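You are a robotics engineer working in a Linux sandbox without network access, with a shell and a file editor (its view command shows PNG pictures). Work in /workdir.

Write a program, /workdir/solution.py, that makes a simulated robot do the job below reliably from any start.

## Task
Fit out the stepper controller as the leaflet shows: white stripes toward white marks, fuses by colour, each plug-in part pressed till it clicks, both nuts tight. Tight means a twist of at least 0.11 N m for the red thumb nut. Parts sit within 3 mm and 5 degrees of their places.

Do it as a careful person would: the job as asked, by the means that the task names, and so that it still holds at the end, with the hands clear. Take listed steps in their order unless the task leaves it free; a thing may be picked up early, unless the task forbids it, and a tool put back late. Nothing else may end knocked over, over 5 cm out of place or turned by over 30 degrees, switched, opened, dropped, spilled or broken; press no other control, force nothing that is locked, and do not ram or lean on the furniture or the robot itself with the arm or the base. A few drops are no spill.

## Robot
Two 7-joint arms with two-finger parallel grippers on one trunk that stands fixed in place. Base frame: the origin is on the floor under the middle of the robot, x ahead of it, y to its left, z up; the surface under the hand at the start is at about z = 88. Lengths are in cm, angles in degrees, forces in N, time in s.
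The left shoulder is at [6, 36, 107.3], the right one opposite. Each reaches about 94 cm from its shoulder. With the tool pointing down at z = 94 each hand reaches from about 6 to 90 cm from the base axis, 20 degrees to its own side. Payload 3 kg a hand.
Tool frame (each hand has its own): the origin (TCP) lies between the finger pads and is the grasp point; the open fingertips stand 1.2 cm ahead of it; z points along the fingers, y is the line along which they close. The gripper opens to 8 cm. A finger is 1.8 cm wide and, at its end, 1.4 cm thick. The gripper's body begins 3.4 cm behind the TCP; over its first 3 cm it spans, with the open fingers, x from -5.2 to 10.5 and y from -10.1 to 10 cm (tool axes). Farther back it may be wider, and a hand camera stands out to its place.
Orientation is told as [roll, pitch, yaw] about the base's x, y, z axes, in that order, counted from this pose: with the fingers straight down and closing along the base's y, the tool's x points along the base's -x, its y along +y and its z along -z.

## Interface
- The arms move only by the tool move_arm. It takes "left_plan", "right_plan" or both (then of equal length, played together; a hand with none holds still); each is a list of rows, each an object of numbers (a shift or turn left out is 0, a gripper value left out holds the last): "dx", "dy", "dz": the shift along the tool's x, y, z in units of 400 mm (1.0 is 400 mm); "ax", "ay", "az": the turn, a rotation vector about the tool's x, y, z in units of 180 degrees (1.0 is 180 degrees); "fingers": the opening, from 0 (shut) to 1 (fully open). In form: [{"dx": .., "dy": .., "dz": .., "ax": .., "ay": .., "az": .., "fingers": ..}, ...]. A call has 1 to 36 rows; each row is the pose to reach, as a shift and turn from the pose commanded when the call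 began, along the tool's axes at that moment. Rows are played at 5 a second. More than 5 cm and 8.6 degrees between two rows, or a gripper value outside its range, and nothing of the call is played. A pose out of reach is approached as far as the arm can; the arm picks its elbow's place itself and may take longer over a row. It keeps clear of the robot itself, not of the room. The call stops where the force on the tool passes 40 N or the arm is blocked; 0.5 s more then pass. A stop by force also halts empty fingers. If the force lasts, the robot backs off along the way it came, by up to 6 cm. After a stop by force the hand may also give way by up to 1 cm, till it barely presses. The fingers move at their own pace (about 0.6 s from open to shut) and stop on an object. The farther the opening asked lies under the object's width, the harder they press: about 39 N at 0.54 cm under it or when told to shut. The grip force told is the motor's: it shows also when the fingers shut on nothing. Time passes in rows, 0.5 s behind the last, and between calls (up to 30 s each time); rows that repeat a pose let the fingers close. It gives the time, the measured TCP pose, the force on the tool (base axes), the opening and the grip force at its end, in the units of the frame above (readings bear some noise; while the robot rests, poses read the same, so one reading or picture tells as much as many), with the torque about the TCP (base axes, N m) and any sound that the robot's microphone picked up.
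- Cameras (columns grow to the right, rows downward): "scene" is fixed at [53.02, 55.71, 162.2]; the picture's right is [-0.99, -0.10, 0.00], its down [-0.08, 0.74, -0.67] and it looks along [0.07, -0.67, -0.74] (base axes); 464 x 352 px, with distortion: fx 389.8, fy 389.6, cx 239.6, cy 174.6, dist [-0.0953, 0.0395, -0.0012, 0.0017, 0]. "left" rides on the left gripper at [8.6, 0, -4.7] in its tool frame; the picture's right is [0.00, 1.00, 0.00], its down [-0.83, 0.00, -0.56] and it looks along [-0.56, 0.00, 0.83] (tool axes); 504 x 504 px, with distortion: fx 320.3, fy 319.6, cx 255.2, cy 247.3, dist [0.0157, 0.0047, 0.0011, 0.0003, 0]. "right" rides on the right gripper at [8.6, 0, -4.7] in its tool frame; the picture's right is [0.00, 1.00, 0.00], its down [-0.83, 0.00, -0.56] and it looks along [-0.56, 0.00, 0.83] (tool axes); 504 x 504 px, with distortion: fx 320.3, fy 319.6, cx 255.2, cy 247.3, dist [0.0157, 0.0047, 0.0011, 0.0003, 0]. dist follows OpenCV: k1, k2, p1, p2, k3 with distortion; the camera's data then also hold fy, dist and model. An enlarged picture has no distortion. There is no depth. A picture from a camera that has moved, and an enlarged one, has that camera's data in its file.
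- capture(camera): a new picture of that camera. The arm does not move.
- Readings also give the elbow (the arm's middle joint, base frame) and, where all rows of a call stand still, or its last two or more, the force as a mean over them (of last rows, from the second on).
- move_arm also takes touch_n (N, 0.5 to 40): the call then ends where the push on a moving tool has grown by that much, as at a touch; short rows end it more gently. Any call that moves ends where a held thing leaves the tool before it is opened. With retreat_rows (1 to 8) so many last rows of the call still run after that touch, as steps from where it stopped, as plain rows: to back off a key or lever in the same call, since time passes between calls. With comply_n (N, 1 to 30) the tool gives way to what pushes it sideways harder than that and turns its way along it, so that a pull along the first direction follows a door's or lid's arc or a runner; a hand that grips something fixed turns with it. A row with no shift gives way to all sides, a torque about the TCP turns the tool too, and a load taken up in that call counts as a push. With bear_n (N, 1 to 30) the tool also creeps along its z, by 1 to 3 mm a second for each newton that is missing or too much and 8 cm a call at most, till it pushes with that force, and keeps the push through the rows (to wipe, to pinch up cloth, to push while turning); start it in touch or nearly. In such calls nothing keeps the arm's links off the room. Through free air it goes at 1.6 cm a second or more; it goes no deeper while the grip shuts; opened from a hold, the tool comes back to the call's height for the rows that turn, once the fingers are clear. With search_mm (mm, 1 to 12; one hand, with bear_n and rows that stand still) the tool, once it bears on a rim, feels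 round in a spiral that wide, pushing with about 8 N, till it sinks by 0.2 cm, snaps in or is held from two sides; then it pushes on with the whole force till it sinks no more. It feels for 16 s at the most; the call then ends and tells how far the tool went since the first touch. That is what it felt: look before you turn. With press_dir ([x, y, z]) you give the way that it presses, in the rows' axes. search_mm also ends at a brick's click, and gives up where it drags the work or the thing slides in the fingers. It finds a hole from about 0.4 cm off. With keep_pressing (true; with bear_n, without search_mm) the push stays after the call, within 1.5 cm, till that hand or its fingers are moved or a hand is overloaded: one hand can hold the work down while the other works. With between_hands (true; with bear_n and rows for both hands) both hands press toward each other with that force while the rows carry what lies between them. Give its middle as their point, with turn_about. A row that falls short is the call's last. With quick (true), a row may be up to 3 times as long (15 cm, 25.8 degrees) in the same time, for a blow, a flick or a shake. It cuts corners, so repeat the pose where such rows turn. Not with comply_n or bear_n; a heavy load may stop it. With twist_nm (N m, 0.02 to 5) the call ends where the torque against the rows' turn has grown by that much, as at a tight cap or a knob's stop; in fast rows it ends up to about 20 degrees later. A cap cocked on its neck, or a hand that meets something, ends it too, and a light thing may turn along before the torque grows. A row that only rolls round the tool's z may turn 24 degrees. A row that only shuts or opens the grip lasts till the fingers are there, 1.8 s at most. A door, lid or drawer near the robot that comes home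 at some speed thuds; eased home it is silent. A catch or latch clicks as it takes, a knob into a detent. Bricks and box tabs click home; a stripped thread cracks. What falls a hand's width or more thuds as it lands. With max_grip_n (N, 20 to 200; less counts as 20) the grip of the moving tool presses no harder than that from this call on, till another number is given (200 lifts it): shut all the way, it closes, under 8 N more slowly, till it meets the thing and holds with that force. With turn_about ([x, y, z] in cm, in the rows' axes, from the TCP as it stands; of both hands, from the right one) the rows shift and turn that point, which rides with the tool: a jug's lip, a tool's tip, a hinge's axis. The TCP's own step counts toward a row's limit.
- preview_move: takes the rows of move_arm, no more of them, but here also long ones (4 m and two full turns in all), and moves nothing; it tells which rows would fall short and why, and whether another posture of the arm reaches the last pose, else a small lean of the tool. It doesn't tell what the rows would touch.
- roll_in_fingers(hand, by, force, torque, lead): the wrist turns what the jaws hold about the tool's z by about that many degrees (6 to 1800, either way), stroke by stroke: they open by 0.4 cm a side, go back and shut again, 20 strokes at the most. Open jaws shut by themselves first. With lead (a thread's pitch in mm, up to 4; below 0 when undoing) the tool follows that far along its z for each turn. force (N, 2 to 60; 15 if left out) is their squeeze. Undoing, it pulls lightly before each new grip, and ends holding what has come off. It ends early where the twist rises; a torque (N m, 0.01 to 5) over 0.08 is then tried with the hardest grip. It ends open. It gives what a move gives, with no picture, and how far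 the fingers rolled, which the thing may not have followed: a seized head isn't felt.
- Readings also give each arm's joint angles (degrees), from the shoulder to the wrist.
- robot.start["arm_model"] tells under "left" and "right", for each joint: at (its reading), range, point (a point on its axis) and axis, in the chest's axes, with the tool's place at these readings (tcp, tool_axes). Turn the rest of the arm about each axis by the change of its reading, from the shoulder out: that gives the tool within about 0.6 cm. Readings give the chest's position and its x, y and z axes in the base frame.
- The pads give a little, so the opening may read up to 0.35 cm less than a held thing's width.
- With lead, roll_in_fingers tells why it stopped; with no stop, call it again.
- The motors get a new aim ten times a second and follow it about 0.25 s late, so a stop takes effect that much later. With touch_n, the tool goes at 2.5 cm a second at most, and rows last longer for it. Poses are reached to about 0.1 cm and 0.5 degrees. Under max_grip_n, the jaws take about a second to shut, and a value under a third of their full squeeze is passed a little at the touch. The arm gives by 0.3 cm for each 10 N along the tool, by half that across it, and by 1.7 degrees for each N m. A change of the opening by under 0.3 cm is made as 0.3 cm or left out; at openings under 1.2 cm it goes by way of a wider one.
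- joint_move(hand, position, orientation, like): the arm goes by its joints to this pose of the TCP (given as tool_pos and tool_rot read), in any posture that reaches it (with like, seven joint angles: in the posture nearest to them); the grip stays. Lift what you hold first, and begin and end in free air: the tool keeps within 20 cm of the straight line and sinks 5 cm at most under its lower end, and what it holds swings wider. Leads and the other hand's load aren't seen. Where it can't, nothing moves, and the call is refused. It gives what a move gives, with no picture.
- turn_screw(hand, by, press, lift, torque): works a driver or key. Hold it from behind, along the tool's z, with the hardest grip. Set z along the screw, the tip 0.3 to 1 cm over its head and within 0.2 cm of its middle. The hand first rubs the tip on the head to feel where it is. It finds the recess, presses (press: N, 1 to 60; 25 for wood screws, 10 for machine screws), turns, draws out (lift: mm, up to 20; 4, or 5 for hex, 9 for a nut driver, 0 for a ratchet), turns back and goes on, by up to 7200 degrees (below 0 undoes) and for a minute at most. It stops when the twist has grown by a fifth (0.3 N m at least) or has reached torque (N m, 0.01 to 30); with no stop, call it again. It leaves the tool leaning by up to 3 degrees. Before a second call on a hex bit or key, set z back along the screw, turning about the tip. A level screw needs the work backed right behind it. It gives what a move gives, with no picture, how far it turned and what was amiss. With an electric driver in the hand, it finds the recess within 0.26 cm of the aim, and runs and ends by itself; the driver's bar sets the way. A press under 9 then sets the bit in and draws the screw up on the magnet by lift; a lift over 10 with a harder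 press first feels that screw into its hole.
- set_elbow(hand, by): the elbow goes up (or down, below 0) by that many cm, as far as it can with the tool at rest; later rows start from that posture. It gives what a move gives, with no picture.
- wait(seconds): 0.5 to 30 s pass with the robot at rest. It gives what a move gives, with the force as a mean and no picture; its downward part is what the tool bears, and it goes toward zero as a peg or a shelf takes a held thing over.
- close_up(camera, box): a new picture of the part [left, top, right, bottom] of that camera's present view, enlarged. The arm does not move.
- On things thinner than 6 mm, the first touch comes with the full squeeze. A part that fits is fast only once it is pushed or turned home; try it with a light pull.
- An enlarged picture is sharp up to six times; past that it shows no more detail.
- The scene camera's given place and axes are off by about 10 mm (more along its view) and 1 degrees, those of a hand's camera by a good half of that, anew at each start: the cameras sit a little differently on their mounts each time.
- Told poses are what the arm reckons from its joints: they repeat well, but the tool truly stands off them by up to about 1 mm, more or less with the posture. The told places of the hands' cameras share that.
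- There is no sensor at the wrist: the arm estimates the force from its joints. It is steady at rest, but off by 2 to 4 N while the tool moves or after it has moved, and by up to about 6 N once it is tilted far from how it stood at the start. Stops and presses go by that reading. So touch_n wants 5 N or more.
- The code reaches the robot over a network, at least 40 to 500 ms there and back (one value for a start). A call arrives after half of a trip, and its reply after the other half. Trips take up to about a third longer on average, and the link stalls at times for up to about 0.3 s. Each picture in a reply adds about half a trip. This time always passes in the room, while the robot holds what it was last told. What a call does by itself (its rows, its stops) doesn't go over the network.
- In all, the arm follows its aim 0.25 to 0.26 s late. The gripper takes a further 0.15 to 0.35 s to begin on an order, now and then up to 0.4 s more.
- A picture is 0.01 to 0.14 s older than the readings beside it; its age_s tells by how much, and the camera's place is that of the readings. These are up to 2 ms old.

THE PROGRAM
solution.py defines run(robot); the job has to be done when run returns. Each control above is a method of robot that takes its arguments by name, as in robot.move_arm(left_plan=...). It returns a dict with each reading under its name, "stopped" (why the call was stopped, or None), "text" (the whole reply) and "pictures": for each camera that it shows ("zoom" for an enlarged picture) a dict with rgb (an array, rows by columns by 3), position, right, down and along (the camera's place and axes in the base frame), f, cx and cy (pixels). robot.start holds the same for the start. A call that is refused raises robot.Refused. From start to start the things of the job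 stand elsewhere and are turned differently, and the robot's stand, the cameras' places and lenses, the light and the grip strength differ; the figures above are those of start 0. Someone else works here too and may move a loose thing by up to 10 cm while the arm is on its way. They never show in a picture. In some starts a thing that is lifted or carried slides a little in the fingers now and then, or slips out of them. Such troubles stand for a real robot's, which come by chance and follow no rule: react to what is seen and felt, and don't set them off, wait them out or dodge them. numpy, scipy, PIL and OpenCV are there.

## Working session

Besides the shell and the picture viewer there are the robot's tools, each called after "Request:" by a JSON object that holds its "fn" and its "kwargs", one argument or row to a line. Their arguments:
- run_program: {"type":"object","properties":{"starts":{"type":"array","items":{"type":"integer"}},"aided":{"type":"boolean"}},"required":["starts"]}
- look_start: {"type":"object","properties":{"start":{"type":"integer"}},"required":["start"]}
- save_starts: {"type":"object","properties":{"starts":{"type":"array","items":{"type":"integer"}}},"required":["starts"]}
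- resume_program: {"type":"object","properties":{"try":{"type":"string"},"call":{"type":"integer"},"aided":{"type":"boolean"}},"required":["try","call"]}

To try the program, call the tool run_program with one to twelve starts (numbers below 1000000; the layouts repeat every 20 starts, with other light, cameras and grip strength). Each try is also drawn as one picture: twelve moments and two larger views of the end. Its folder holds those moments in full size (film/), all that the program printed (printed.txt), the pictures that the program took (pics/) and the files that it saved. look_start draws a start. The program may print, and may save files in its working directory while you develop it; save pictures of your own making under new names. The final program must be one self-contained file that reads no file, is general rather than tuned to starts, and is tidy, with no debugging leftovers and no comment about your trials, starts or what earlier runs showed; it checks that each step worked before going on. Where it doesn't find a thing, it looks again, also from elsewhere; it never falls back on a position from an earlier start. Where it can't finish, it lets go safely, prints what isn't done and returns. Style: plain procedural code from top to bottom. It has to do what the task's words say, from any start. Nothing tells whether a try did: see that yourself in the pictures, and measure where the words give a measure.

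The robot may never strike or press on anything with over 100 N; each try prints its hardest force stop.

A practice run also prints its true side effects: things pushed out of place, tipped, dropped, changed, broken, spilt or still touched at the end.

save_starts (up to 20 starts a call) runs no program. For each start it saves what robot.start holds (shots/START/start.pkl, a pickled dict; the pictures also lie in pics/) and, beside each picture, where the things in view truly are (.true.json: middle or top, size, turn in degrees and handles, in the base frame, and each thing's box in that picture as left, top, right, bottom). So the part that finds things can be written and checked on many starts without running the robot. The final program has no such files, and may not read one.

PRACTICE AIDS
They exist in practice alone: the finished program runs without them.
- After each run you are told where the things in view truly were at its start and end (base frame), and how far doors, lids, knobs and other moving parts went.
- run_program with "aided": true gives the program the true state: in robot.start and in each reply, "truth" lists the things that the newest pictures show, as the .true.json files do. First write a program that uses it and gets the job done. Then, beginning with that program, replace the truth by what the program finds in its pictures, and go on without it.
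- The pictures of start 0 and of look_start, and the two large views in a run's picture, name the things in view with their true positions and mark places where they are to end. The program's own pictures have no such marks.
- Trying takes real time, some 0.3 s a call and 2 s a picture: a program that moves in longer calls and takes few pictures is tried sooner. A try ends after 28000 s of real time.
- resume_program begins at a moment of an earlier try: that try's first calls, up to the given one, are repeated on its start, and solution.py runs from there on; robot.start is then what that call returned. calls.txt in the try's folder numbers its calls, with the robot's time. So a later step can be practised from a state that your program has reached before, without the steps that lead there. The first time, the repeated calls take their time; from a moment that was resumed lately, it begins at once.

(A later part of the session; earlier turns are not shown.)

View /workdir/tmp/m.png

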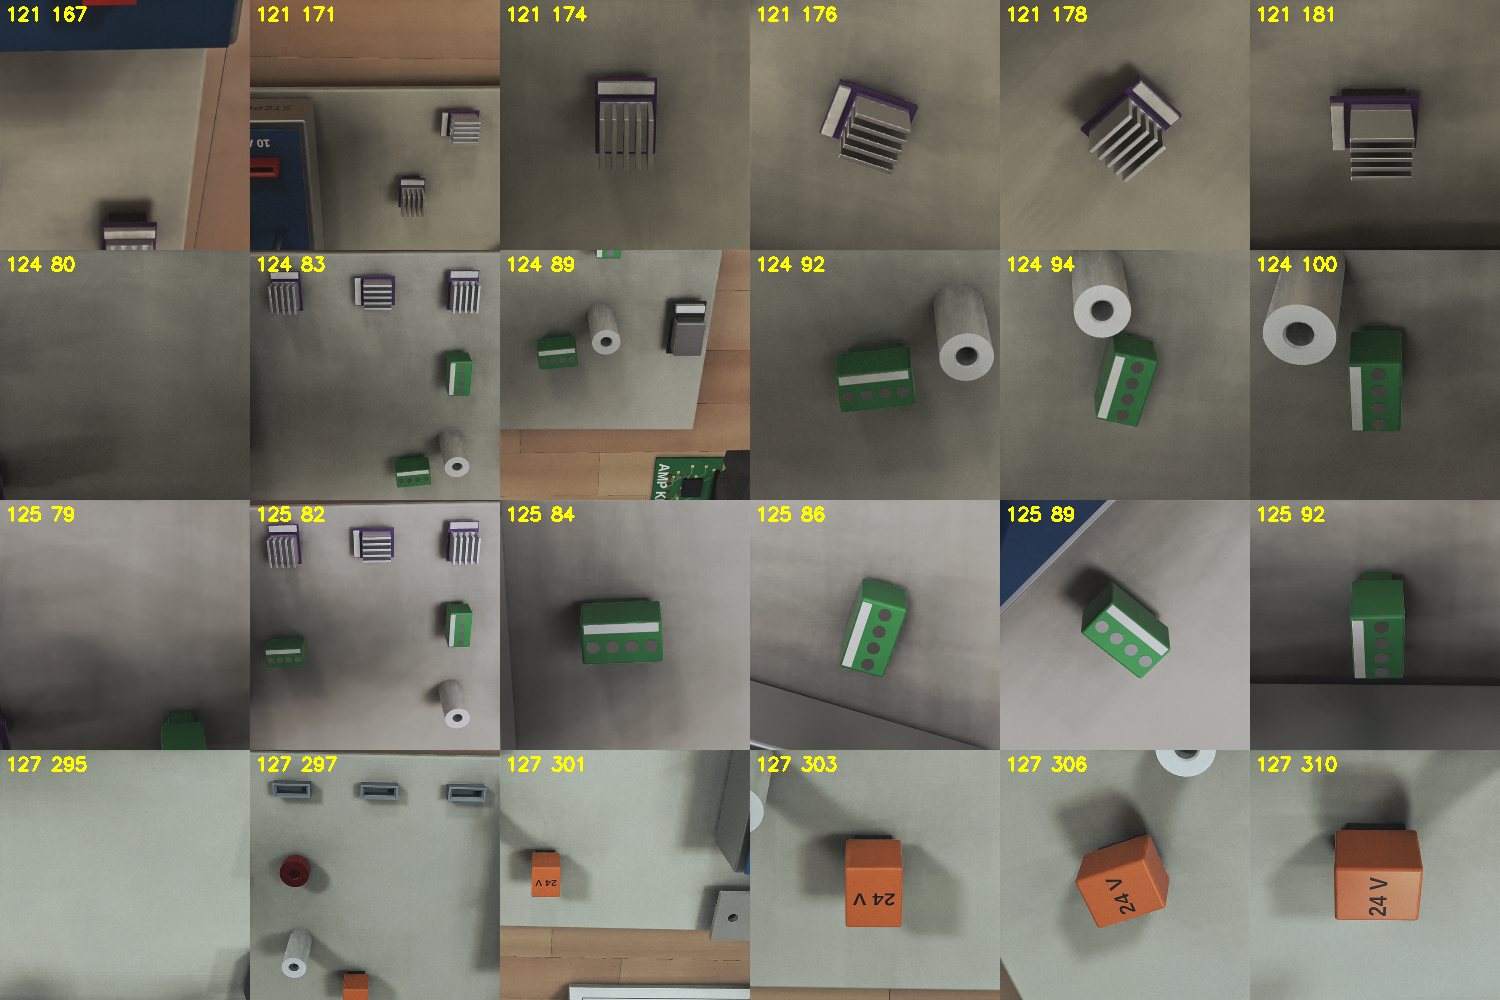

